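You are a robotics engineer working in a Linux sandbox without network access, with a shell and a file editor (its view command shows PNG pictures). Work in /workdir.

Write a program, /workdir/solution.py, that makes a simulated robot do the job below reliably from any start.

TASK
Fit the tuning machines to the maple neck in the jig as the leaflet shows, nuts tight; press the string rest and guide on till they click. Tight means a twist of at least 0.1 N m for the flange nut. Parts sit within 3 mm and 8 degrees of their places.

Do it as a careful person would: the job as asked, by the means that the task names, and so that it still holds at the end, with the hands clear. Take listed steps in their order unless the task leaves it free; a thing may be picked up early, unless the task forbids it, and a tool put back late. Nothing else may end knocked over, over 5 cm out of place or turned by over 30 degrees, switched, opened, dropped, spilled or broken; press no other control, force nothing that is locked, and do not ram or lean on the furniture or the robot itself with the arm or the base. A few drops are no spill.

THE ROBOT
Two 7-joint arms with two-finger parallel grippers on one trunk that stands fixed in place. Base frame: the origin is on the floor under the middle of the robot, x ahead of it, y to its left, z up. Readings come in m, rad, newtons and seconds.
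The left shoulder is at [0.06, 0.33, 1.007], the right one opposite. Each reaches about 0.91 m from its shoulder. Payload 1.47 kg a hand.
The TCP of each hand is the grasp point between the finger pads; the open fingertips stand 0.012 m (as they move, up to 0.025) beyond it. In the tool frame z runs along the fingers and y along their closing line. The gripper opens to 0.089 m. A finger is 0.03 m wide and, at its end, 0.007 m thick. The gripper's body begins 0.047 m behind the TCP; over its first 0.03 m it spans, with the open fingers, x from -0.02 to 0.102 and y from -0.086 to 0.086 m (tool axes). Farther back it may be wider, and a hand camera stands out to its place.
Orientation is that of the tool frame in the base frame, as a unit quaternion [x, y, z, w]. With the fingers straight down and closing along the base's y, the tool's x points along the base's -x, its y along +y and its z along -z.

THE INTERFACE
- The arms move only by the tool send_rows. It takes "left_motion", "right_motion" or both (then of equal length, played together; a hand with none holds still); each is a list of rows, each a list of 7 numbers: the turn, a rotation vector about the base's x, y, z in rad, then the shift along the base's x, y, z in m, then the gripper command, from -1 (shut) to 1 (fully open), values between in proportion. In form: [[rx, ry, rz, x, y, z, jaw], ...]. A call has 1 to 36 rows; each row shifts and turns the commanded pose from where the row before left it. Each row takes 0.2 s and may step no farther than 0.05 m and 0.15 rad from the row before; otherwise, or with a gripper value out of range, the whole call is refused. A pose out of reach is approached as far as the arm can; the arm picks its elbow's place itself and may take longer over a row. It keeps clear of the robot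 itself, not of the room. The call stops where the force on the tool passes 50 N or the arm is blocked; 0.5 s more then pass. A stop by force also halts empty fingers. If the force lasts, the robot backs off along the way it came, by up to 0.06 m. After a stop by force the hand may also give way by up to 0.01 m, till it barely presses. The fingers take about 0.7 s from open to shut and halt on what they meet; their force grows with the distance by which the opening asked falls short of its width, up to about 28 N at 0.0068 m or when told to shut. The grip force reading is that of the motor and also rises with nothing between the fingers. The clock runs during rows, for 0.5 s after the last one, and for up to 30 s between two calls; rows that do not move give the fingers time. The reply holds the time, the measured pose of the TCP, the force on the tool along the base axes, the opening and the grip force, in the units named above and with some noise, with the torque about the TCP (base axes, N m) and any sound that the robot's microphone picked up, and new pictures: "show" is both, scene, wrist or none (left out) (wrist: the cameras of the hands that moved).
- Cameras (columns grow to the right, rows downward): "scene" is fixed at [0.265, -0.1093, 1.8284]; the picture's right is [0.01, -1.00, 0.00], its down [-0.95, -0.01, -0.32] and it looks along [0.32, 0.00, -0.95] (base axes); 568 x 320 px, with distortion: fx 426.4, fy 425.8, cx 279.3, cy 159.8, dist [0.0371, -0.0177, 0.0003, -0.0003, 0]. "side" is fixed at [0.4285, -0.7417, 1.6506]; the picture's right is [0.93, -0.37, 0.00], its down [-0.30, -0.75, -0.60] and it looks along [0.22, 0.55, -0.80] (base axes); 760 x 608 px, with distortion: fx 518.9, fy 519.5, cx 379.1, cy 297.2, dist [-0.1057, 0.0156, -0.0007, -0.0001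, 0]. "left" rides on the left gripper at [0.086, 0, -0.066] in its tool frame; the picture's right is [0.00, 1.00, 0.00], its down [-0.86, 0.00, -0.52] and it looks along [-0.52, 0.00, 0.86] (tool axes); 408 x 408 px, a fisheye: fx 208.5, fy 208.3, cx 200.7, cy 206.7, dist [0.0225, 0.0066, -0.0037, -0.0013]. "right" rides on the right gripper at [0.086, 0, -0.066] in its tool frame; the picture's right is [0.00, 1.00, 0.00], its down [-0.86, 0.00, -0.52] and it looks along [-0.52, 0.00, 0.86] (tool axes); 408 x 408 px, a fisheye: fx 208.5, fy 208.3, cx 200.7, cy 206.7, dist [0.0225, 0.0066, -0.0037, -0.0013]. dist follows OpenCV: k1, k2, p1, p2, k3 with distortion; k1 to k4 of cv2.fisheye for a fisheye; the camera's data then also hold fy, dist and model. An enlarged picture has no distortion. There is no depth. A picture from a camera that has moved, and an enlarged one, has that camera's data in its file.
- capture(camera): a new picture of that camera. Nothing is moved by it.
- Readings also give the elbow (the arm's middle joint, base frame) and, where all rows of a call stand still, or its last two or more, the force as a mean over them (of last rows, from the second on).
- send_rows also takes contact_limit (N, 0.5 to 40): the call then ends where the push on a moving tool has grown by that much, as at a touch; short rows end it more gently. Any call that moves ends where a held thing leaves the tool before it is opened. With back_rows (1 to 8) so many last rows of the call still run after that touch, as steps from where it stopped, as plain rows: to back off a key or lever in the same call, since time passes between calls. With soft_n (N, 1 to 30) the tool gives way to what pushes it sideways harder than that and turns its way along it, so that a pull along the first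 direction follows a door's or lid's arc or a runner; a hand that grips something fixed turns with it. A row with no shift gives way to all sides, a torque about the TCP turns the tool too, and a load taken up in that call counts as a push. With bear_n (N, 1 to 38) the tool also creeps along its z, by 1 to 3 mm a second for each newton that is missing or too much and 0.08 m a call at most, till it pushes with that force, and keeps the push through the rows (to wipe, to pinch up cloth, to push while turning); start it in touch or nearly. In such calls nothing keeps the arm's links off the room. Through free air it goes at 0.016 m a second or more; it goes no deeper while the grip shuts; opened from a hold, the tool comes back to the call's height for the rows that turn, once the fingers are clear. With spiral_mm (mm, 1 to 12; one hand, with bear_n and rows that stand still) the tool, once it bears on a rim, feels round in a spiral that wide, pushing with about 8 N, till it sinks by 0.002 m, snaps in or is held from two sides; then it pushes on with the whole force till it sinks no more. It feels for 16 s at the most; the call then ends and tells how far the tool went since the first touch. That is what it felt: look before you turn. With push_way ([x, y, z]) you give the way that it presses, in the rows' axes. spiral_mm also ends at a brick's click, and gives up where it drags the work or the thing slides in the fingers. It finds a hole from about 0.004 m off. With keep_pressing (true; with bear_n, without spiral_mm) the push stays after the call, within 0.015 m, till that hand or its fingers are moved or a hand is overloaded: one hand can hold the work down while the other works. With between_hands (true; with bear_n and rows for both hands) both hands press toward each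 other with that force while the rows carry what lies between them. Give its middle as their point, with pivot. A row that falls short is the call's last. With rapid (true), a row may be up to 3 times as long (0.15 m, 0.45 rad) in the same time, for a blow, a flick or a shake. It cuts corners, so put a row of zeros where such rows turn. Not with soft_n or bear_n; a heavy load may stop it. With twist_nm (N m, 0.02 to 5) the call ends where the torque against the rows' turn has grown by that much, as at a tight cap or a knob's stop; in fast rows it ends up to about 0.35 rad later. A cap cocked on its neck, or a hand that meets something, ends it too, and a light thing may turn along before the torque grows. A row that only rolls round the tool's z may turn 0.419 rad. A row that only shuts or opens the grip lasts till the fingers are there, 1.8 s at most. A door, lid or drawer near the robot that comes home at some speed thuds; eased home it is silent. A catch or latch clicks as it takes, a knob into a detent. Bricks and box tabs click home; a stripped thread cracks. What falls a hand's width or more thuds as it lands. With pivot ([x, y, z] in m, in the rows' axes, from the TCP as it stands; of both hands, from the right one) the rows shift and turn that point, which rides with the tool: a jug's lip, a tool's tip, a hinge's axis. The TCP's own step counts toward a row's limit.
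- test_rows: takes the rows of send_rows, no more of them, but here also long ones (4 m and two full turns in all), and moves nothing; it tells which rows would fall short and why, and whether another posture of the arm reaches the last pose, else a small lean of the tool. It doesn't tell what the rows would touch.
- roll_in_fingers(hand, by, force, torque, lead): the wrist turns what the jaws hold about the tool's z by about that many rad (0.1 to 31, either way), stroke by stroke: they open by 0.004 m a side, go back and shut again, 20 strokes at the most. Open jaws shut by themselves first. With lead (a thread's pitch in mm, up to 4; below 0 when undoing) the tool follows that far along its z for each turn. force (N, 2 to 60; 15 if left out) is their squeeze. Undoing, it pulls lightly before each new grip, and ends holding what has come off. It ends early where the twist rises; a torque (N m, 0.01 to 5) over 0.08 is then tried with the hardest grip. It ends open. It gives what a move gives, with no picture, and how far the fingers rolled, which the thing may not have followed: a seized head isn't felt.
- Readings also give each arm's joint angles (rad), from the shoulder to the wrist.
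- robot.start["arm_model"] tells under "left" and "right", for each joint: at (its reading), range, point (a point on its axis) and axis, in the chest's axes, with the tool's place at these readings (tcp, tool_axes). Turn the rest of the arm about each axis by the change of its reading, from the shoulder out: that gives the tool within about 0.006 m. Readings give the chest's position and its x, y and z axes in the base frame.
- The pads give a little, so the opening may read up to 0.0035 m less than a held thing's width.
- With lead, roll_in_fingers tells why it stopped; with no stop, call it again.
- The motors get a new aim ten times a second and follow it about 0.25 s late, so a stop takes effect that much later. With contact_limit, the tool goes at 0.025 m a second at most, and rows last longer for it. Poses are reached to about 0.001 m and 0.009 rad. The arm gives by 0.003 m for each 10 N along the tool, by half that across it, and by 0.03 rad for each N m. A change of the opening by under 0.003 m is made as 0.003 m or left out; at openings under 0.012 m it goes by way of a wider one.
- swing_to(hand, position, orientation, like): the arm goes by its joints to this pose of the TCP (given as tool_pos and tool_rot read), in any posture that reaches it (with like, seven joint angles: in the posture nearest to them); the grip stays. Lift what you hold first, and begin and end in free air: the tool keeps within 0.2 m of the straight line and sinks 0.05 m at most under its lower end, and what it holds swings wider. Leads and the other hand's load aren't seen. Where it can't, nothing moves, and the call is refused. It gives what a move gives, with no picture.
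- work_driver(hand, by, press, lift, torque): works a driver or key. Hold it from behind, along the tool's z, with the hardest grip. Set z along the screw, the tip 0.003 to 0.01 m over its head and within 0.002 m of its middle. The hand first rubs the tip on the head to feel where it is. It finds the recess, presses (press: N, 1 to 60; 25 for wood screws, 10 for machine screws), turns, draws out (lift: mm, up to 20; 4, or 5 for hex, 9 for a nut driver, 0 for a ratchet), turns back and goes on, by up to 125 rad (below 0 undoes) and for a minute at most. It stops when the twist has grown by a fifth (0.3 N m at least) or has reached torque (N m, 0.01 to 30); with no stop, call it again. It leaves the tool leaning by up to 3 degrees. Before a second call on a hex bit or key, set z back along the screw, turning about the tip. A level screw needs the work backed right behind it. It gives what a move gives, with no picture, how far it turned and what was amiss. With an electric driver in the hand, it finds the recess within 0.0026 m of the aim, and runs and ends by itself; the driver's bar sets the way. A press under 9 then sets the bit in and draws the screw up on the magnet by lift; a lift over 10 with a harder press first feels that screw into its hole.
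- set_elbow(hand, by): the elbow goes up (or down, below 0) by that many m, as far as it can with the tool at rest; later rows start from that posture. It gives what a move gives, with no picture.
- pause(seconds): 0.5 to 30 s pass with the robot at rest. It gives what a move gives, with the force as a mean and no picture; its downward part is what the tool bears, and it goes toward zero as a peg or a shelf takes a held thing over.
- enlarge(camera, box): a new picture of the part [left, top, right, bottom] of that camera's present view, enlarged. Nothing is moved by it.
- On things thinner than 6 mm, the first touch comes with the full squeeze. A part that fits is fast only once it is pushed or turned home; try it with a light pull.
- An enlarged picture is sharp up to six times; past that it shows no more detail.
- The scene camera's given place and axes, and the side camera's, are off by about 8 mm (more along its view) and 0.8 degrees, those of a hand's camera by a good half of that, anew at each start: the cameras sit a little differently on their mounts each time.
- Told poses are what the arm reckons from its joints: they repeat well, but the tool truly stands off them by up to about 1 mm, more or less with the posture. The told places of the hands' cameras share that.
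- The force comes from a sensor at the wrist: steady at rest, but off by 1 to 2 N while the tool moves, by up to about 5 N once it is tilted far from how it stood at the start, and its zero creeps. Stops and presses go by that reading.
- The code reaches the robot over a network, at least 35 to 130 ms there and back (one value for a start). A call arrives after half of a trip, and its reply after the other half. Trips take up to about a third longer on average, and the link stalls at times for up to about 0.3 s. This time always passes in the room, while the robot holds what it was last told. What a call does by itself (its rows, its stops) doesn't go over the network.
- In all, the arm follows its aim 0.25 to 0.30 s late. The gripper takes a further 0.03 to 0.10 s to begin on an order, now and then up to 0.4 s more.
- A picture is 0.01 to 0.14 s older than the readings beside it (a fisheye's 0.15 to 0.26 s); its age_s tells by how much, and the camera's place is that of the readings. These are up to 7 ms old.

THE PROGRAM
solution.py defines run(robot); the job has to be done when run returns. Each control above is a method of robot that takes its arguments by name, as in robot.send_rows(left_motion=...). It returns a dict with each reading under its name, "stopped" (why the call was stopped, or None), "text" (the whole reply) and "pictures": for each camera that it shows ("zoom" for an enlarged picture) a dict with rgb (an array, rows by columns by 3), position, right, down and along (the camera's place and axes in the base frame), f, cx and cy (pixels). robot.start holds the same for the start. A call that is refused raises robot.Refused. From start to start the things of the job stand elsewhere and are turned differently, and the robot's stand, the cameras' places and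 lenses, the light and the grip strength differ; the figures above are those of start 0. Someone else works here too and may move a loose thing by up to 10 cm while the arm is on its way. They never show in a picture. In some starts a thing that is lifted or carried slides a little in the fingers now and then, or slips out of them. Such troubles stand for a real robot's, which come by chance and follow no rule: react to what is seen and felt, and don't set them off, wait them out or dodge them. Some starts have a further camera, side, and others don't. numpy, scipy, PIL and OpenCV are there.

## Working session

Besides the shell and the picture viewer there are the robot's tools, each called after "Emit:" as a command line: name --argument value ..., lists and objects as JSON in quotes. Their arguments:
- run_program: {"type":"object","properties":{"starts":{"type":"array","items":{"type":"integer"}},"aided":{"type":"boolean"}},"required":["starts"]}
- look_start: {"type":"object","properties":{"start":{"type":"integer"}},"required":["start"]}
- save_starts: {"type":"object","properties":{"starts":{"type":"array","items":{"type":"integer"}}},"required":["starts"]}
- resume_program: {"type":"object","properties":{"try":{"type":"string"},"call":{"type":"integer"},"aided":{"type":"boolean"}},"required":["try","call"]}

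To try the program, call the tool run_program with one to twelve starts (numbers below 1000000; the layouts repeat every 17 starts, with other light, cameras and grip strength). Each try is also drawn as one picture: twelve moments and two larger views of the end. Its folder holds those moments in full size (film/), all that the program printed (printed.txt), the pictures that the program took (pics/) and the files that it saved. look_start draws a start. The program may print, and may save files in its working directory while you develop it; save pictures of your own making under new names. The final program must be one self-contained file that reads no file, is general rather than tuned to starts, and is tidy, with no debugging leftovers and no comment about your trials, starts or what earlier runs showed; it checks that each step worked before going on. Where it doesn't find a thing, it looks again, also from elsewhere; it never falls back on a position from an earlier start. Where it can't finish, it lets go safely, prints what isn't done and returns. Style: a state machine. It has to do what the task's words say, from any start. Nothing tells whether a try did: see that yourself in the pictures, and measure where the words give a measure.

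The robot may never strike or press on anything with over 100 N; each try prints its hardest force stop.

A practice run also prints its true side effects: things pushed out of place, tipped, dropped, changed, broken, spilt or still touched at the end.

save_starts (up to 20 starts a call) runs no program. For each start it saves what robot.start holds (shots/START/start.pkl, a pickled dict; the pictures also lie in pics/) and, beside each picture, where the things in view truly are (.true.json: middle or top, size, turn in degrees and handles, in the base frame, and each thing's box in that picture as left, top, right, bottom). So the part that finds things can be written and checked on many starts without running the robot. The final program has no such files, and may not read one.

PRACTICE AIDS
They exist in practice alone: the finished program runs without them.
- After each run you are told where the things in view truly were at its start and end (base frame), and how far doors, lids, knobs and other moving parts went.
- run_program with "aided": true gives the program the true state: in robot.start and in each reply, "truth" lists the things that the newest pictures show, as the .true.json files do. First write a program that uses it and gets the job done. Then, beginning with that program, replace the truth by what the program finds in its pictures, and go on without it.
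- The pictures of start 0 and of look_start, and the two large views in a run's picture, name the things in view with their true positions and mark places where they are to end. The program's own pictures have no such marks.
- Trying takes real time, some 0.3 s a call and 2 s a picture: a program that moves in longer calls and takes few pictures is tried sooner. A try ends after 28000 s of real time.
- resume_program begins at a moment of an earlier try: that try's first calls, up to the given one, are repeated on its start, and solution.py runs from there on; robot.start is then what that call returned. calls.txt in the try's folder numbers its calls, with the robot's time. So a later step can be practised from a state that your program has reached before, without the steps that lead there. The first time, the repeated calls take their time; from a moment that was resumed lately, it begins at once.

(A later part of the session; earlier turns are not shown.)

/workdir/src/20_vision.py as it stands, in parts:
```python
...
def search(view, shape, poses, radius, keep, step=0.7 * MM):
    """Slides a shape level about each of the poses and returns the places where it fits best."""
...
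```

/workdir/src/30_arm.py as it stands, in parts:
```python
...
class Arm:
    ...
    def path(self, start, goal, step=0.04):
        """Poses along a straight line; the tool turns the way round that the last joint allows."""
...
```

Emit:
run_program --starts '[204,205,206,207,208,209,210,211,212,214,215,218]' --aided false

```text
start 204: the program ran to its end; ended at 2746 s after 1575 calls; force stops 0; side effects: none; picture: runs/053_start204/film.png
truly, at the start (base frame, m): tuning machine middle [0.752, 0.276, 0.781], turned -84.0 degrees; tuning machine middle [0.752, 0.205, 0.781], turned -98.0 degrees; tuning machine middle [0.752, 0.139, 0.781], turned -87.0 degrees; tuning machine middle [0.669, 0.271, 0.781], turned -165.0 degrees; tuning machine middle [0.682, 0.189, 0.781], turned -81.0 degrees; tuning machine middle [0.666, 0.127, 0.781], turned 145.0 degrees; maple neck middle [0.587, -0.273, 0.784], turned -90.0 degrees; flange nut middle [0.613, 0.29, 0.763], turned -90.0 degrees; flange nut middle [0.613, 0.244, 0.763], turned -73.0 degrees; flange nut middle [0.613, 0.198, 0.763], turned -56.0 degrees; flange nut middle [0.567, 0.27, 0.763], turned -39.0 degrees; flange nut middle [0.554, 0.227, 0.763], turned 79.0 degrees; flange nut middle [0.587, 0.153, 0.763], turned -38.0 degrees; bone string rest middle [0.531, 0.172, 0.762], turned 152.0 degrees; string guide middle [0.596, 0.111, 0.765], turned -173.0 degrees; neck kit board middle [0.665, -0.14, 0.76], turned -90.0 degrees
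truly, at the end (base frame, m): tuning machine middle [0.682, 0.0, 0.796], turned 87.0 degrees; tuning machine middle [0.76, -0.081, 0.796], turned -93.0 degrees; tuning machine middle [0.76, -0.041, 0.796], turned -93.0 degrees; tuning machine middle [0.682, -0.04, 0.796], turned 87.0 degrees; tuning machine middle [0.76, -0.001, 0.796], turned -93.0 degrees; tuning machine middle [0.682, -0.08, 0.796], turned 87.0 degrees; maple neck middle [0.721, -0.274, 0.799], turned -90.0 degrees; flange nut middle [0.697, -0.081, 0.804], turned -106.0 degrees; flange nut middle [0.745, -0.001, 0.804], turned -109.0 degrees; flange nut middle [0.745, -0.041, 0.804], turned -66.0 degrees; flange nut middle [0.697, -0.041, 0.804], turned -77.0 degrees; flange nut middle [0.745, -0.081, 0.804], turned 59.0 degrees; flange nut middle [0.697, -0.001, 0.804], turned -50.0 degrees; bone string rest middle [0.721, -0.139, 0.812], turned 90.0 degrees; string guide middle [0.721, -0.108, 0.806], turned -161.0 degrees; red electric guitar middle [0.21, 0.521, 1.641], turned 0.0 degrees
take_nut: the nut is not between the fingers
take_rest: the string rest cannot be got at
Done

start 205: the program ran to its end; ended at 2280 s after 1146 calls; force stops 0; side effects: none; picture: runs/053_start205/film.png
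truly, at the start (base frame, m): tuning machine middle [0.412, 0.19, 0.781], turned -19.0 degrees; tuning machine middle [0.561, 0.222, 0.781], turned 150.0 degrees; tuning machine middle [0.564, 0.291, 0.781], turned -6.0 degrees; tuning machine middle [0.482, 0.254, 0.781], turned -94.0 degrees; tuning machine middle [0.479, 0.215, 0.781], turned 87.0 degrees; tuning machine middle [0.488, 0.092, 0.781], turned 27.0 degrees; maple neck middle [0.387, -0.273, 0.784], turned -90.0 degrees; flange nut middle [0.514, 0.328, 0.758], turned 52.0 degrees; flange nut middle [0.5, 0.157, 0.763], turned -139.0 degrees; flange nut middle [0.42, 0.14, 0.763], turned 13.0 degrees; flange nut middle [0.4, 0.283, 0.763], turned 82.0 degrees; flange nut middle [0.351, 0.245, 0.763], turned -124.0 degrees; flange nut middle [0.343, 0.181, 0.763], turned 176.0 degrees; bone string rest middle [0.333, 0.129, 0.762], turned 174.0 degrees; string guide middle [0.387, 0.132, 0.765], turned -90.0 degrees; neck kit board middle [0.465, -0.14, 0.76], turned -90.0 degrees
truly, at the end (base frame, m): tuning machine middle [0.559, -0.081, 0.796], turned -93.0 degrees; tuning machine middle [0.481, -0.04, 0.796], turned 87.0 degrees; tuning machine middle [0.559, -0.041, 0.796], turned -93.0 degrees; tuning machine middle [0.559, -0.001, 0.796], turned -93.0 degrees; tuning machine middle [0.481, -0.08, 0.796], turned 87.0 degrees; tuning machine middle [0.481, 0.0, 0.796], turned 87.0 degrees; maple neck middle [0.521, -0.274, 0.799], turned -90.0 degrees; flange nut middle [0.496, 0.0, 0.804], turned -78.0 degrees; flange nut middle [0.544, -0.08, 0.804], turned -91.0 degrees; flange nut middle [0.496, -0.04, 0.804], turned -33.0 degrees; flange nut middle [0.544, -0.04, 0.804], turned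 131.0 degrees; flange nut middle [0.496, -0.08, 0.804], turned -154.0 degrees; flange nut middle [0.544, 0.0, 0.804], turned 166.0 degrees; bone string rest middle [0.52, -0.139, 0.812], turned 91.0 degrees; string guide middle [0.52, -0.108, 0.806], turned -133.0 degrees; neck jig middle [0.52, -0.27, 0.776], turned -90.0 degrees
seat_tuner: the left arm was stopped on its way
seat_tuner: the left arm was stopped on its way
take_nut: the nut is not between the fingers
Done

start 206: the program ran to its end; ended at 2004 s after 1052 calls; force stops 0; side effects: none; picture: runs/053_start206/film.png
truly, at the start (base frame, m): tuning machine middle [0.552, 0.376, 0.781], turned -84.0 degrees; tuning machine middle [0.553, 0.326, 0.781], turned 3.0 degrees; tuning machine middle [0.552, 0.24, 0.781], turned -87.0 degrees; tuning machine middle [0.478, 0.361, 0.781], turned 22.0 degrees; tuning machine middle [0.491, 0.257, 0.781], turned 23.0 degrees; tuning machine middle [0.508, 0.185, 0.781], turned 108.0 degrees; maple neck middle [0.387, -0.173, 0.784], turned -90.0 degrees; flange nut middle [0.363, 0.414, 0.763], turned -3.0 degrees; flange nut middle [0.413, 0.344, 0.763], turned -73.0 degrees; flange nut middle [0.413, 0.298, 0.763], turned -56.0 degrees; flange nut middle [0.367, 0.37, 0.763], turned -39.0 degrees; flange nut middle [0.367, 0.324, 0.763], turned -22.0 degrees; flange nut middle [0.348, 0.265, 0.763], turned -25.0 degrees; bone string rest middle [0.417, 0.225, 0.762], turned 36.0 degrees; string guide middle [0.555, 0.19, 0.765], turned 4.0 degrees; neck kit board middle [0.465, -0.04, 0.76], turned -90.0 degrees
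truly, at the end (base frame, m): tuning machine middle [0.559, 0.099, 0.796], turned -92.0 degrees; tuning machine middle [0.481, 0.061, 0.796], turned 87.0 degrees; tuning machine middle [0.559, 0.02, 0.796], turned -93.0 degrees; tuning machine middle [0.481, 0.101, 0.796], turned 87.0 degrees; tuning machine middle [0.559, 0.06, 0.796], turned -93.0 degrees; tuning machine middle [0.481, 0.021, 0.796], turned 87.0 degrees; maple neck middle [0.521, -0.173, 0.799], turned -90.0 degrees; flange nut middle [0.496, 0.06, 0.804], turned -111.0 degrees; flange nut middle [0.496, 0.02, 0.804], turned -138.0 degrees; flange nut middle [0.544, 0.1, 0.804], turned -77.0 degrees; flange nut middle [0.544, 0.02, 0.804], turned -50.0 degrees; flange nut middle [0.496, 0.1, 0.804], turned -18.0 degrees; flange nut middle [0.544, 0.06, 0.804], turned -76.0 degrees; bone string rest middle [0.521, -0.038, 0.812], turned 90.0 degrees; string guide middle [0.521, -0.007, 0.806], turned -134.0 degrees; neck leaflet middle [0.678, -0.265, 0.893], turned -90.0 degrees
seat_tuner: the tuner has slipped out of the fingers
take_nut: the nut is not between the fingers
Done

start 207: the program ran to its end; ended at 2262 s after 1160 calls; force stops 0; side effects: none; picture: runs/053_start207/film.png
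truly, at the start (base frame, m): tuning machine middle [0.683, 0.275, 0.781], turned -156.0 degrees; tuning machine middle [0.628, 0.206, 0.781], turned -101.0 degrees; tuning machine middle [0.652, 0.14, 0.781], turned -87.0 degrees; tuning machine middle [0.535, 0.274, 0.781], turned -98.0 degrees; tuning machine middle [0.574, 0.182, 0.781], turned -168.0 degrees; tuning machine middle [0.543, 0.11, 0.781], turned -159.0 degrees; maple neck middle [0.487, -0.273, 0.784], turned -90.0 degrees; flange nut middle [0.598, 0.306, 0.763], turned 44.0 degrees; flange nut middle [0.448, 0.171, 0.763], turned 134.0 degrees; flange nut middle [0.529, 0.205, 0.763], turned -112.0 degrees; flange nut middle [0.607, 0.252, 0.763], turned 169.0 degrees; flange nut middle [0.483, 0.272, 0.763], turned -143.0 degrees; flange nut middle [0.515, 0.158, 0.763], turned -173.0 degrees; bone string rest middle [0.462, 0.08, 0.762], turned 58.0 degrees; neck kit board middle [0.565, -0.14, 0.76], turned -90.0 degrees; neck jig middle [0.62, -0.27, 0.776], turned -90.0 degrees
truly, at the end (base frame, m): tuning machine middle [0.581, -0.04, 0.796], turned 87.0 degrees; tuning machine middle [0.659, -0.041, 0.796], turned -91.0 degrees; tuning machine middle [0.658, -0.081, 0.796], turned -90.0 degrees; tuning machine middle [0.581, 0.0, 0.796], turned 87.0 degrees; tuning machine middle [0.581, -0.08, 0.796], turned 88.0 degrees; tuning machine middle [0.659, -0.001, 0.796], turned -93.0 degrees; maple neck middle [0.619, -0.274, 0.799], turned -90.0 degrees; flange nut middle [0.596, -0.041, 0.804], turned -48.0 degrees; flange nut middle [0.596, -0.001, 0.804], turned 103.0 degrees; flange nut middle [0.643, -0.081, 0.804], turned -107.0 degrees; flange nut middle [0.644, -0.001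, 0.804], turned 104.0 degrees; flange nut middle [0.596, -0.081, 0.804], turned 160.0 degrees; flange nut middle [0.644, -0.041, 0.804], turned 167.0 degrees; bone string rest middle [0.619, -0.139, 0.812], turned -90.0 degrees; string guide middle [0.619, -0.108, 0.806], turned 144.0 degrees; neck jig middle [0.62, -0.271, 0.776], turned -90.0 degrees
seat_tuner: the tuner does not go into its nest
take_nut: the nut is not where it seemed to be
turn_rest: the string rest has slipped out of the fingers
Done

start 208: the program ran to its end; ended at 2025 s after 1030 calls; force stops 0; side effects: none; picture: runs/053_start208/film.png
truly, at the start (base frame, m): tuning machine middle [0.552, 0.326, 0.781], turned -84.0 degrees; tuning machine middle [0.552, 0.255, 0.781], turned -98.0 degrees; tuning machine middle [0.567, 0.192, 0.781], turned 122.0 degrees; tuning machine middle [0.486, 0.314, 0.781], turned 115.0 degrees; tuning machine middle [0.482, 0.239, 0.781], turned -81.0 degrees; tuning machine middle [0.448, 0.179, 0.781], turned 31.0 degrees; maple neck middle [0.387, -0.223, 0.784], turned -90.0 degrees; flange nut middle [0.331, 0.35, 0.763], turned 151.0 degrees; flange nut middle [0.413, 0.294, 0.763], turned -73.0 degrees; flange nut middle [0.413, 0.248, 0.763], turned -56.0 degrees; flange nut middle [0.357, 0.314, 0.763], turned 54.0 degrees; flange nut middle [0.367, 0.274, 0.763], turned -22.0 degrees; flange nut middle [0.367, 0.228, 0.763], turned -5.0 degrees; bone string rest middle [0.352, 0.125, 0.762], turned 9.0 degrees; string guide middle [0.505, 0.184, 0.765], turned 20.0 degrees; neck kit board middle [0.465, -0.09, 0.76], turned -90.0 degrees
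truly, at the end (base frame, m): tuning machine middle [0.56, 0.048, 0.796], turned -93.0 degrees; tuning machine middle [0.56, 0.008, 0.796], turned -93.0 degrees; tuning machine middle [0.482, 0.05, 0.796], turned 87.0 degrees; tuning machine middle [0.482, -0.03, 0.796], turned 87.0 degrees; tuning machine middle [0.56, -0.031, 0.796], turned -92.0 degrees; tuning machine middle [0.482, 0.01, 0.796], turned 87.0 degrees; maple neck middle [0.52, -0.224, 0.799], turned -90.0 degrees; flange nut middle [0.497, 0.049, 0.804], turned 67.0 degrees; flange nut middle [0.497, -0.031, 0.804], turned -156.0 degrees; flange nut middle [0.545, -0.031, 0.804], turned -137.0 degrees; flange nut middle [0.545, 0.049, 0.804], turned -14.0 degrees; flange nut middle [0.545, 0.009, 0.804], turned -77.0 degrees; flange nut middle [0.497, 0.009, 0.804], turned -48.0 degrees; bone string rest middle [0.52, -0.09, 0.812], turned 90.0 degrees; string guide middle [0.52, -0.058, 0.806], turned -39.0 degrees; neck jig middle [0.52, -0.221, 0.776], turned -90.0 degrees
take_nut: the nut is not between the fingers
Done

start 209: the program ran to its end; ended at 2192 s after 1114 calls; force stops 0; side effects: none; picture: runs/053_start209/film.png
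truly, at the start (base frame, m): tuning machine middle [0.602, 0.327, 0.781], turned -84.0 degrees; tuning machine middle [0.605, 0.273, 0.781], turned 175.0 degrees; tuning machine middle [0.602, 0.19, 0.781], turned -87.0 degrees; tuning machine middle [0.532, 0.304, 0.781], turned -94.0 degrees; tuning machine middle [0.528, 0.235, 0.781], turned 35.0 degrees; tuning machine middle [0.513, 0.143, 0.781], turned 45.0 degrees; maple neck middle [0.437, -0.223, 0.784], turned -90.0 degrees; flange nut middle [0.463, 0.34, 0.763], turned -90.0 degrees; flange nut middle [0.463, 0.294, 0.763], turned -73.0 degrees; flange nut middle [0.468, 0.215, 0.763], turned -177.0 degrees; flange nut middle [0.417, 0.32, 0.763], turned -39.0 degrees; flange nut middle [0.417, 0.274, 0.763], turned -22.0 degrees; flange nut middle [0.417, 0.228, 0.763], turned -5.0 degrees; bone string rest middle [0.396, 0.128, 0.762], turned -174.0 degrees; string guide middle [0.437, 0.182, 0.765], turned -90.0 degrees; neck kit board middle [0.515, -0.09, 0.76], turned -90.0 degrees
truly, at the end (base frame, m): tuning machine middle [0.609, 0.05, 0.796], turned -92.0 degrees; tuning machine middle [0.53, -0.029, 0.796], turned 89.0 degrees; tuning machine middle [0.609, -0.03, 0.796], turned -92.0 degrees; tuning machine middle [0.609, 0.01, 0.796], turned -92.0 degrees; tuning machine middle [0.531, 0.011, 0.796], turned 88.0 degrees; tuning machine middle [0.531, 0.051, 0.796], turned 88.0 degrees; maple neck middle [0.57, -0.223, 0.799], turned -90.0 degrees; flange nut middle [0.594, 0.051, 0.804], turned -165.0 degrees; flange nut middle [0.546, 0.051, 0.804], turned -137.0 degrees; flange nut middle [0.594, 0.011, 0.804], turned 164.0 degrees; flange nut middle [0.594, -0.029, 0.804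], turned -47.0 degrees; flange nut middle [0.545, -0.029, 0.804], turned -75.0 degrees; flange nut middle [0.546, 0.011, 0.804], turned -46.0 degrees; bone string rest middle [0.57, -0.088, 0.812], turned 91.0 degrees; string guide middle [0.57, -0.057, 0.806], turned -150.0 degrees; neck jig middle [0.57, -0.219, 0.776], turned -90.0 degrees
take_rest: the string rest is not where it seemed to be
Done

start 210: the program ran to its end; ended at 2006 s after 1036 calls; force stops 0; side effects: none; picture: runs/053_start210/film.png
truly, at the start (base frame, m): tuning machine middle [0.735, 0.366, 0.781], turned -35.0 degrees; tuning machine middle [0.704, 0.304, 0.781], turned -48.0 degrees; tuning machine middle [0.732, 0.253, 0.781], turned -88.0 degrees; tuning machine middle [0.632, 0.354, 0.781], turned -94.0 degrees; tuning machine middle [0.622, 0.281, 0.781], turned 30.0 degrees; tuning machine middle [0.734, 0.182, 0.781], turned -80.0 degrees; maple neck middle [0.537, -0.173, 0.784], turned -90.0 degrees; flange nut middle [0.473, 0.282, 0.759], turned 43.0 degrees; flange nut middle [0.563, 0.344, 0.763], turned -73.0 degrees; flange nut middle [0.569, 0.26, 0.763], turned -30.0 degrees; flange nut middle [0.517, 0.37, 0.763], turned -39.0 degrees; flange nut middle [0.517, 0.324, 0.763], turned -22.0 degrees; flange nut middle [0.517, 0.242, 0.763], turned -35.0 degrees; bone string rest middle [0.54, 0.188, 0.765], turned -90.0 degrees; string guide middle [0.653, 0.219, 0.765], turned 74.0 degrees; neck kit board middle [0.615, -0.04, 0.76], turned -90.0 degrees
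truly, at the end (base frame, m): tuning machine middle [0.63, 0.101, 0.796], turned 88.0 degrees; tuning machine middle [0.708, 0.019, 0.796], turned -93.0 degrees; tuning machine middle [0.708, 0.059, 0.796], turned -93.0 degrees; tuning machine middle [0.708, 0.099, 0.796], turned -93.0 degrees; tuning machine middle [0.63, 0.021, 0.796], turned 87.0 degrees; tuning machine middle [0.63, 0.061, 0.796], turned 87.0 degrees; maple neck middle [0.67, -0.172, 0.799], turned -90.0 degrees; flange nut middle [0.645, 0.1, 0.804], turned -6.0 degrees; flange nut middle [0.645, 0.02, 0.804], turned -136.0 degrees; flange nut middle [0.693, 0.02, 0.804], turned -50.0 degrees; flange nut middle [0.693, 0.06, 0.804], turned -47.0 degrees; flange nut middle [0.693, 0.1, 0.804], turned -47.0 degrees; flange nut middle [0.645, 0.06, 0.804], turned -75.0 degrees; bone string rest middle [0.67, -0.038, 0.812], turned -89.0 degrees; string guide middle [0.67, -0.006, 0.806], turned 14.0 degrees; neck jig middle [0.669, -0.17, 0.776], turned -90.0 degrees
Done

start 211: the program ran to its end; ended at 2388 s after 1260 calls; force stops 0; side effects: none; picture: runs/053_start211/film.png
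truly, at the start (base frame, m): tuning machine middle [0.652, 0.276, 0.781], turned -84.0 degrees; tuning machine middle [0.675, 0.231, 0.781], turned -110.0 degrees; tuning machine middle [0.652, 0.14, 0.781], turned -87.0 degrees; tuning machine middle [0.585, 0.255, 0.781], turned 173.0 degrees; tuning machine middle [0.61, 0.19, 0.781], turned 103.0 degrees; tuning machine middle [0.55, 0.079, 0.781], turned -68.0 degrees; maple neck middle [0.487, -0.273, 0.784], turned -90.0 degrees; flange nut middle [0.519, 0.311, 0.763], turned 86.0 degrees; flange nut middle [0.548, 0.209, 0.763], turned -176.0 degrees; flange nut middle [0.513, 0.198, 0.763], turned -56.0 degrees; flange nut middle [0.467, 0.27, 0.763], turned -39.0 degrees; flange nut middle [0.467, 0.224, 0.763], turned -22.0 degrees; flange nut middle [0.467, 0.178, 0.763], turned -5.0 degrees; bone string rest middle [0.694, 0.091, 0.762], turned 35.0 degrees; string guide middle [0.487, 0.11, 0.765], turned 111.0 degrees; neck kit board middle [0.565, -0.14, 0.76], turned -90.0 degrees
truly, at the end (base frame, m): tuning machine middle [0.659, -0.041, 0.796], turned -93.0 degrees; tuning machine middle [0.659, -0.001, 0.796], turned -93.0 degrees; tuning machine middle [0.659, -0.081, 0.796], turned -93.0 degrees; tuning machine middle [0.581, -0.039, 0.796], turned 87.0 degrees; tuning machine middle [0.581, -0.079, 0.796], turned 87.0 degrees; tuning machine middle [0.581, 0.001, 0.796], turned 89.0 degrees; maple neck middle [0.62, -0.273, 0.799], turned -90.0 degrees; flange nut middle [0.596, 0.0, 0.804], turned 13.0 degrees; flange nut middle [0.596, -0.08, 0.804], turned 159.0 degrees; flange nut middle [0.644, -0.04, 0.804], turned -76.0 degrees; flange nut middle [0.644, -0.08, 0.804],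 turned -44.0 degrees; flange nut middle [0.644, 0.0, 0.804], turned -80.0 degrees; flange nut middle [0.596, -0.04, 0.804], turned -50.0 degrees; bone string rest middle [0.62, -0.138, 0.812], turned 91.0 degrees; string guide middle [0.62, -0.107, 0.806], turned 6.0 degrees; neck jig middle [0.62, -0.27, 0.776], turned -90.0 degrees
take_nut: the nut is not where it seemed to be
Done

start 212: the program ran to its end; ended at 2313 s after 1177 calls; force stops 0; side effects: none; picture: runs/053_start212/film.png
truly, at the start (base frame, m): tuning machine middle [0.647, 0.276, 0.781], turned 125.0 degrees; tuning machine middle [0.652, 0.218, 0.781], turned 63.0 degrees; tuning machine middle [0.642, 0.143, 0.781], turned 45.0 degrees; tuning machine middle [0.582, 0.254, 0.781], turned -94.0 degrees; tuning machine middle [0.584, 0.135, 0.781], turned -175.0 degrees; tuning machine middle [0.533, 0.13, 0.781], turned 128.0 degrees; maple neck middle [0.487, -0.273, 0.784], turned -90.0 degrees; flange nut middle [0.45, 0.317, 0.763], turned -153.0 degrees; flange nut middle [0.531, 0.18, 0.763], turned -91.0 degrees; flange nut middle [0.485, 0.178, 0.763], turned 52.0 degrees; flange nut middle [0.467, 0.27, 0.763], turned -39.0 degrees; flange nut middle [0.467, 0.224, 0.763], turned -22.0 degrees; flange nut middle [0.448, 0.167, 0.763], turned 125.0 degrees; bone string rest middle [0.435, 0.124, 0.762], turned 136.0 degrees; string guide middle [0.618, 0.069, 0.765], turned -72.0 degrees; neck kit board middle [0.565, -0.14, 0.76], turned -90.0 degrees
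truly, at the end (base frame, m): tuning machine middle [0.579, -0.039, 0.796], turned 90.0 degrees; tuning machine middle [0.658, -0.04, 0.796], turned -92.0 degrees; tuning machine middle [0.579, 0.001, 0.796], turned 89.0 degrees; tuning machine middle [0.658, -0.08, 0.796], turned -92.0 degrees; tuning machine middle [0.657, 0.001, 0.796], turned -91.0 degrees; tuning machine middle [0.58, -0.079, 0.796], turned 88.0 degrees; maple neck middle [0.619, -0.273, 0.799], turned -90.0 degrees; flange nut middle [0.594, 0.001, 0.804], turned 136.0 degrees; flange nut middle [0.643, -0.079, 0.804], turned -105.0 degrees; flange nut middle [0.643, -0.039, 0.804], turned -15.0 degrees; flange nut middle [0.642, 0.001, 0.804], turned -45.0 degrees; flange nut middle [0.595, -0.079, 0.804], turned -75.0 degrees; flange nut middle [0.594, -0.039, 0.804], turned 104.0 degrees; bone string rest middle [0.619, -0.138, 0.812], turned 90.0 degrees; string guide middle [0.618, -0.107, 0.806], turned -44.0 degrees; neck jig middle [0.619, -0.269, 0.776], turned -90.0 degrees
seat_tuner: the tuner does not go into its nest
adjust_rest: the string rest has slipped out of the fingers
Done

start 214: the program ran to its end; ended at 2084 s after 1083 calls; force stops 0; side effects: none; picture: runs/053_start214/film.png
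truly, at the start (base frame, m): tuning machine middle [0.62, 0.363, 0.781], turned 170.0 degrees; tuning machine middle [0.618, 0.301, 0.781], turned 176.0 degrees; tuning machine middle [0.602, 0.24, 0.781], turned -87.0 degrees; tuning machine middle [0.532, 0.354, 0.781], turned -94.0 degrees; tuning machine middle [0.563, 0.302, 0.781], turned -12.0 degrees; tuning machine middle [0.393, 0.257, 0.781], turned -127.0 degrees; maple neck middle [0.437, -0.173, 0.784], turned -90.0 degrees; flange nut middle [0.517, 0.405, 0.763], turned 29.0 degrees; flange nut middle [0.463, 0.344, 0.763], turned -73.0 degrees; flange nut middle [0.463, 0.298, 0.763], turned -56.0 degrees; flange nut middle [0.417, 0.37, 0.763], turned -39.0 degrees; flange nut middle [0.417, 0.324, 0.763], turned -22.0 degrees; flange nut middle [0.449, 0.249, 0.763], turned 142.0 degrees; bone string rest middle [0.465, 0.173, 0.762], turned 175.0 degrees; string guide middle [0.541, 0.172, 0.765], turned -85.0 degrees; neck kit board middle [0.515, -0.04, 0.76], turned -90.0 degrees
truly, at the end (base frame, m): tuning machine middle [0.531, 0.06, 0.796], turned 87.0 degrees; tuning machine middle [0.531, 0.02, 0.796], turned 87.0 degrees; tuning machine middle [0.609, 0.019, 0.796], turned -92.0 degrees; tuning machine middle [0.609, 0.099, 0.796], turned -92.0 degrees; tuning machine middle [0.609, 0.059, 0.796], turned -92.0 degrees; tuning machine middle [0.531, 0.1, 0.796], turned 87.0 degrees; maple neck middle [0.57, -0.174, 0.799], turned -90.0 degrees; flange nut middle [0.546, 0.099, 0.804], turned -47.0 degrees; flange nut middle [0.546, 0.019, 0.804], turned -138.0 degrees; flange nut middle [0.594, 0.099, 0.804], turned -80.0 degrees; flange nut middle [0.594, 0.059, 0.804],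 turned -45.0 degrees; flange nut middle [0.546, 0.059, 0.804], turned -79.0 degrees; flange nut middle [0.594, 0.019, 0.804], turned 104.0 degrees; bone string rest middle [0.57, -0.039, 0.812], turned 90.0 degrees; string guide middle [0.57, -0.008, 0.806], turned -84.0 degrees; neck jig middle [0.57, -0.171, 0.776], turned -90.0 degrees
Done

start 215: the program ran to its end; ended at 2014 s after 1040 calls; force stops 0; side effects: none; picture: runs/053_start215/film.png
truly, at the start (base frame, m): tuning machine middle [0.652, 0.326, 0.781], turned -84.0 degrees; tuning machine middle [0.665, 0.271, 0.781], turned -171.0 degrees; tuning machine middle [0.652, 0.19, 0.781], turned -87.0 degrees; tuning machine middle [0.596, 0.328, 0.781], turned 1.0 degrees; tuning machine middle [0.553, 0.299, 0.781], turned -12.0 degrees; tuning machine middle [0.582, 0.167, 0.781], turned -96.0 degrees; maple neck middle [0.487, -0.223, 0.784], turned -90.0 degrees; flange nut middle [0.71, 0.337, 0.754], turned 169.0 degrees; flange nut middle [0.599, 0.258, 0.763], turned 171.0 degrees; flange nut middle [0.513, 0.248, 0.763], turned -56.0 degrees; flange nut middle [0.467, 0.32, 0.763], turned -39.0 degrees; flange nut middle [0.467, 0.274, 0.763], turned -22.0 degrees; flange nut middle [0.498, 0.212, 0.763], turned 175.0 degrees; bone string rest middle [0.453, 0.146, 0.762], turned 1.0 degrees; neck kit board middle [0.565, -0.09, 0.76], turned -90.0 degrees; neck jig middle [0.62, -0.22, 0.776], turned -90.0 degrees
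truly, at the end (base frame, m): tuning machine middle [0.581, 0.05, 0.796], turned 87.0 degrees; tuning machine middle [0.581, -0.03, 0.796], turned 88.0 degrees; tuning machine middle [0.659, -0.031, 0.796], turned -92.0 degrees; tuning machine middle [0.659, 0.009, 0.796], turned -93.0 degrees; tuning machine middle [0.581, 0.01, 0.796], turned 87.0 degrees; tuning machine middle [0.659, 0.049, 0.796], turned -93.0 degrees; maple neck middle [0.62, -0.223, 0.799], turned -90.0 degrees; flange nut middle [0.596, 0.05, 0.804], turned 132.0 degrees; flange nut middle [0.596, -0.03, 0.804], turned 100.0 degrees; flange nut middle [0.644, -0.03, 0.804], turned -75.0 degrees; flange nut middle [0.644, 0.01, 0.804], turned -82.0 degrees; flange nut middle [0.596, 0.01, 0.804], turned -75.0 degrees; flange nut middle [0.644, 0.05, 0.804], turned 159.0 degrees; bone string rest middle [0.62, -0.089, 0.812], turned 90.0 degrees; string guide middle [0.62, -0.057, 0.806], turned -120.0 degrees; neck jig middle [0.62, -0.22, 0.776], turned -90.0 degrees
Done

start 218: the program ran to its end; ended at 1918 s after 1006 calls; force stops 0; side effects: none; picture: runs/053_start218/film.png
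truly, at the start (base frame, m): tuning machine middle [0.594, 0.286, 0.781], turned 7.0 degrees; tuning machine middle [0.602, 0.205, 0.781], turned -98.0 degrees; tuning machine middle [0.602, 0.14, 0.781], turned -87.0 degrees; tuning machine middle [0.532, 0.254, 0.781], turned -94.0 degrees; tuning machine middle [0.532, 0.189, 0.781], turned -81.0 degrees; tuning machine middle [0.532, 0.117, 0.781], turned -96.0 degrees; maple neck middle [0.437, -0.273, 0.784], turned -90.0 degrees; flange nut middle [0.558, 0.293, 0.763], turned 172.0 degrees; flange nut middle [0.463, 0.244, 0.763], turned -73.0 degrees; flange nut middle [0.45, 0.162, 0.763], turned -164.0 degrees; flange nut middle [0.397, 0.281, 0.763], turned -153.0 degrees; flange nut middle [0.417, 0.224, 0.763], turned -22.0 degrees; flange nut middle [0.417, 0.178, 0.763], turned -5.0 degrees; bone string rest middle [0.399, 0.122, 0.762], turned 17.0 degrees; string guide middle [0.465, 0.114, 0.765], turned 16.0 degrees; neck kit board middle [0.515, -0.14, 0.76], turned -90.0 degrees
truly, at the end (base frame, m): tuning machine middle [0.532, -0.039, 0.796], turned 88.0 degrees; tuning machine middle [0.61, -0.04, 0.796], turned -93.0 degrees; tuning machine middle [0.61, -0.08, 0.796], turned -93.0 degrees; tuning machine middle [0.532, -0.079, 0.796], turned 87.0 degrees; tuning machine middle [0.532, 0.001, 0.796], turned 88.0 degrees; tuning machine middle [0.61, 0.0, 0.796], turned -93.0 degrees; maple neck middle [0.571, -0.273, 0.799], turned -90.0 degrees; flange nut middle [0.595, -0.08, 0.804], turned 69.0 degrees; flange nut middle [0.547, -0.08, 0.804], turned -152.0 degrees; flange nut middle [0.595, -0.04, 0.804], turned 163.0 degrees; flange nut middle [0.595, 0.0, 0.804], turned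 161.0 degrees; flange nut middle [0.547, -0.04, 0.804], turned -79.0 degrees; flange nut middle [0.547, 0.0, 0.804], turned -45.0 degrees; bone string rest middle [0.571, -0.138, 0.812], turned 90.0 degrees; string guide middle [0.571, -0.107, 0.806], turned -28.0 degrees; neck jig middle [0.57, -0.27, 0.776], turned -90.0 degrees
Done
```

```bash
cd /workdir; cp solution.py final_v1.py; ls runs/053_start205 runs/053_start205/film; sed -n '400,410p' runs/053_start205/calls.txt | cut -c1-250; cut -d' ' -f4- runs/053_start205/calls.txt | sed -E 's/[0-9.-]+/N/g' | sort | uniq -c | sort -rn | head -20 | cut -c1-200
```

```text
runs/053_start205:
calls.txt
film
film.png
pics
printed.txt
solution.py

runs/053_start205/film:
00_0s.png
01_53s.png
02_118s.png
03_211s.png
04_333s.png
05_524s.png
06_801s.png
07_992s.png
08_1221s.png
09_1502s.png
10_1951s.png
11_2280s.png
400 802.3 s send_rows
401 802.4 s enlarge
402 802.5 s enlarge
403 802.7 s enlarge
404 802.8 s enlarge
405 807.7 s send_rows
406 807.8 s enlarge
407 813.9 s send_rows
408 816.4 s send_rows
409 819.9 s send_rows
410 821.2 s send_rows
    825 send_rows
    154 enlarge
    122 pause
     34 swing_to
     11 capture
```

View /workdir/runs/053_start205/film.png

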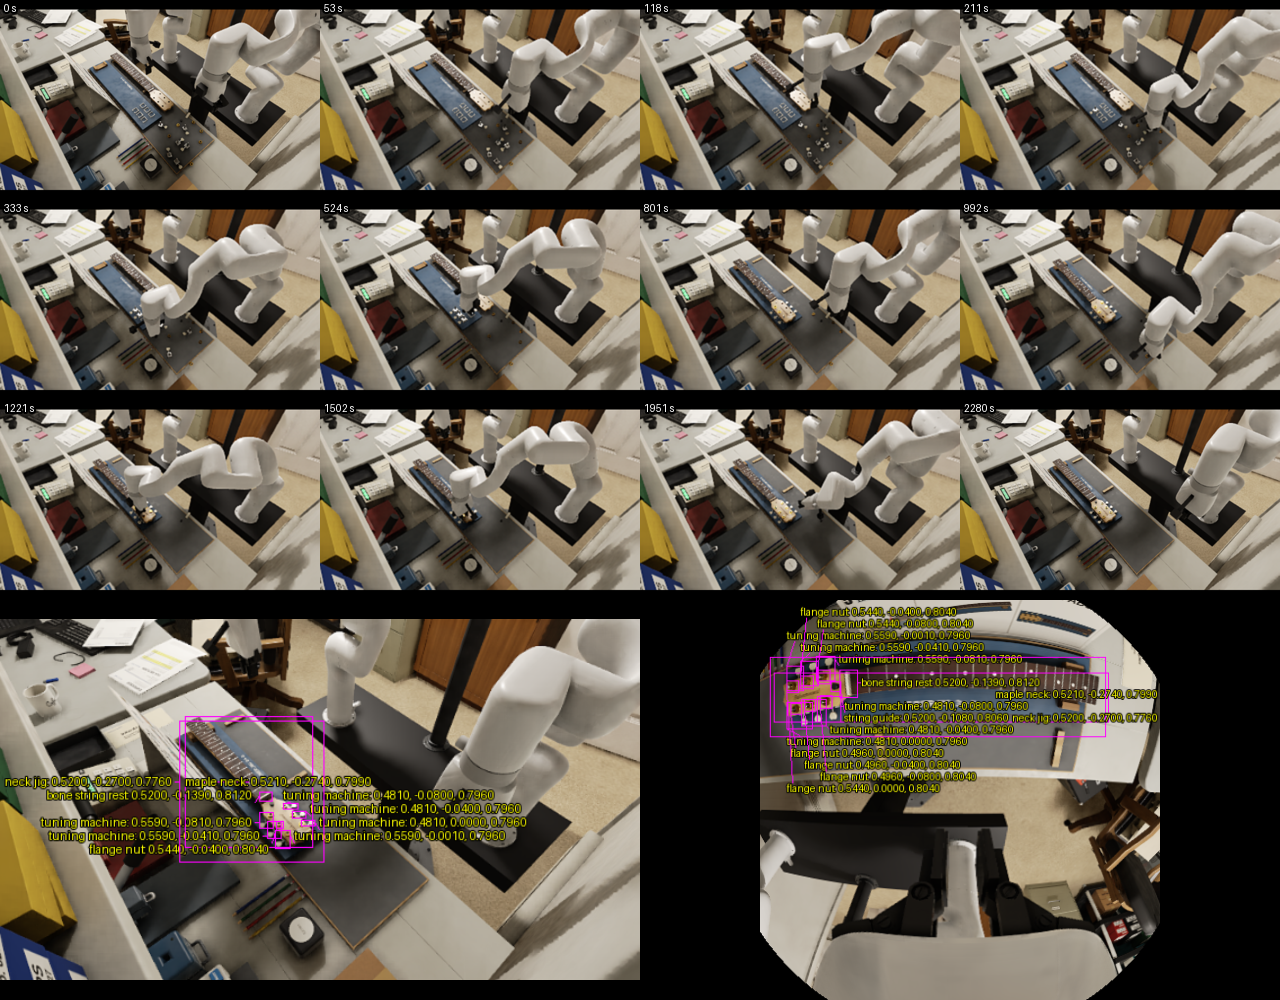

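```bash
cd /workdir; grep -h " strain " runs/050_start*/log.txt | python3 -c "
import sys,re,ast
R=[]
for l in sys.stdin:
    t=ast.literal_eval(re.search(r'strain (\[.*?\])',l).group(1)); R.append((sorted([0,0,0]+t)[-3],max(t),len(t),l.split('idle')[1].strip()))
R.sort(); print(len(R)); [print(r) for r in R[:10]]; print(R[-1]); import numpy as np; print(np.median([r[0] for r in R]))"; grep -c "" runs/053_start20[4-8]/calls.txt; ls runs/053_start208/pics | wc -l; ls runs/053_start208/pics | sed -n '200,206p'; cat runs/053_start208/pics/$(ls runs/053_start208/pics | grep json | sed -n '100p') | cut -c1-600
```

```text
60
(13.2, 14.2, 15, '1.76 gap 0.17 width 14.30')
(13.7, 14.7, 9, '7.08 gap 0.00 width 14.30')
(13.8, 15.8, 10, '0.02 gap 0.33 width 14.30')
(13.8, 19.0, 11, '-3.00 gap 0.33 width 14.50')
(13.9, 15.0, 9, '-1.92 gap 0.33 width 14.30')
(13.9, 15.0, 9, '-2.97 gap 0.33 width 14.50')
(13.9, 17.8, 11, '-3.00 gap 0.33 width 14.50')
(13.9, 20.0, 11, '-2.01 gap 0.33 width 14.30')
(14.0, 14.1, 11, '-1.00 gap 0.33 width 14.30')
(14.0, 15.0, 7, '3.93 gap 0.00 width 14.30')
(18.0, 21.0, 15, '1.03 gap 0.33 width 14.50')
14.1
runs/053_start204/calls.txt:1575
runs/053_start205/calls.txt:1146
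runs/053_start206/calls.txt:1052
runs/053_start207/calls.txt:1160
runs/053_start208/calls.txt:1030
292
329_zoom.png
330_zoom.json
330_zoom.png
331_zoom.json
331_zoom.png
333_zoom.json
333_zoom.png
{"position": [0.5028, 0.2439, 1.0557], "right": [-0.2051, -0.9788, -0.0028], "down": [-0.8381, 0.1741, 0.5169], "along": [-0.5054, 0.1084, -0.856], "f": 617.8, "cx": 334.4, "cy": 297.5, "age_s": 0.192}
```

```bash
cd /workdir; cat > sheet.py <<'E'
import sys,glob,os
from PIL import Image,ImageDraw
f,a,b=sys.argv[1],int(sys.argv[2]),int(sys.argv[3]); S=int(sys.argv[4]) if len(sys.argv)>4 else 150
fs=sorted((int(os.path.basename(x).split('_')[0]),x) for x in glob.glob('runs/%s/pics/*.png'%f)); fs=[x for x in fs if a<=x[0]<=b]
C=1500//S; W=Image.new('RGB',(S*C,S*((len(fs)+C-1)//C)))
for k,(n,x) in enumerate(fs):
    i=Image.open(x).convert('RGB').resize((S,S)); ImageDraw.Draw(i).text((2,2),str(n),fill=(255,255,0)); W.paste(i,(k%C*S,k//C*S))
W.save('/tmp/m.png'); print(len(fs))
E
python3 sheet.py 053_start205 55 330
```

```text
68
```

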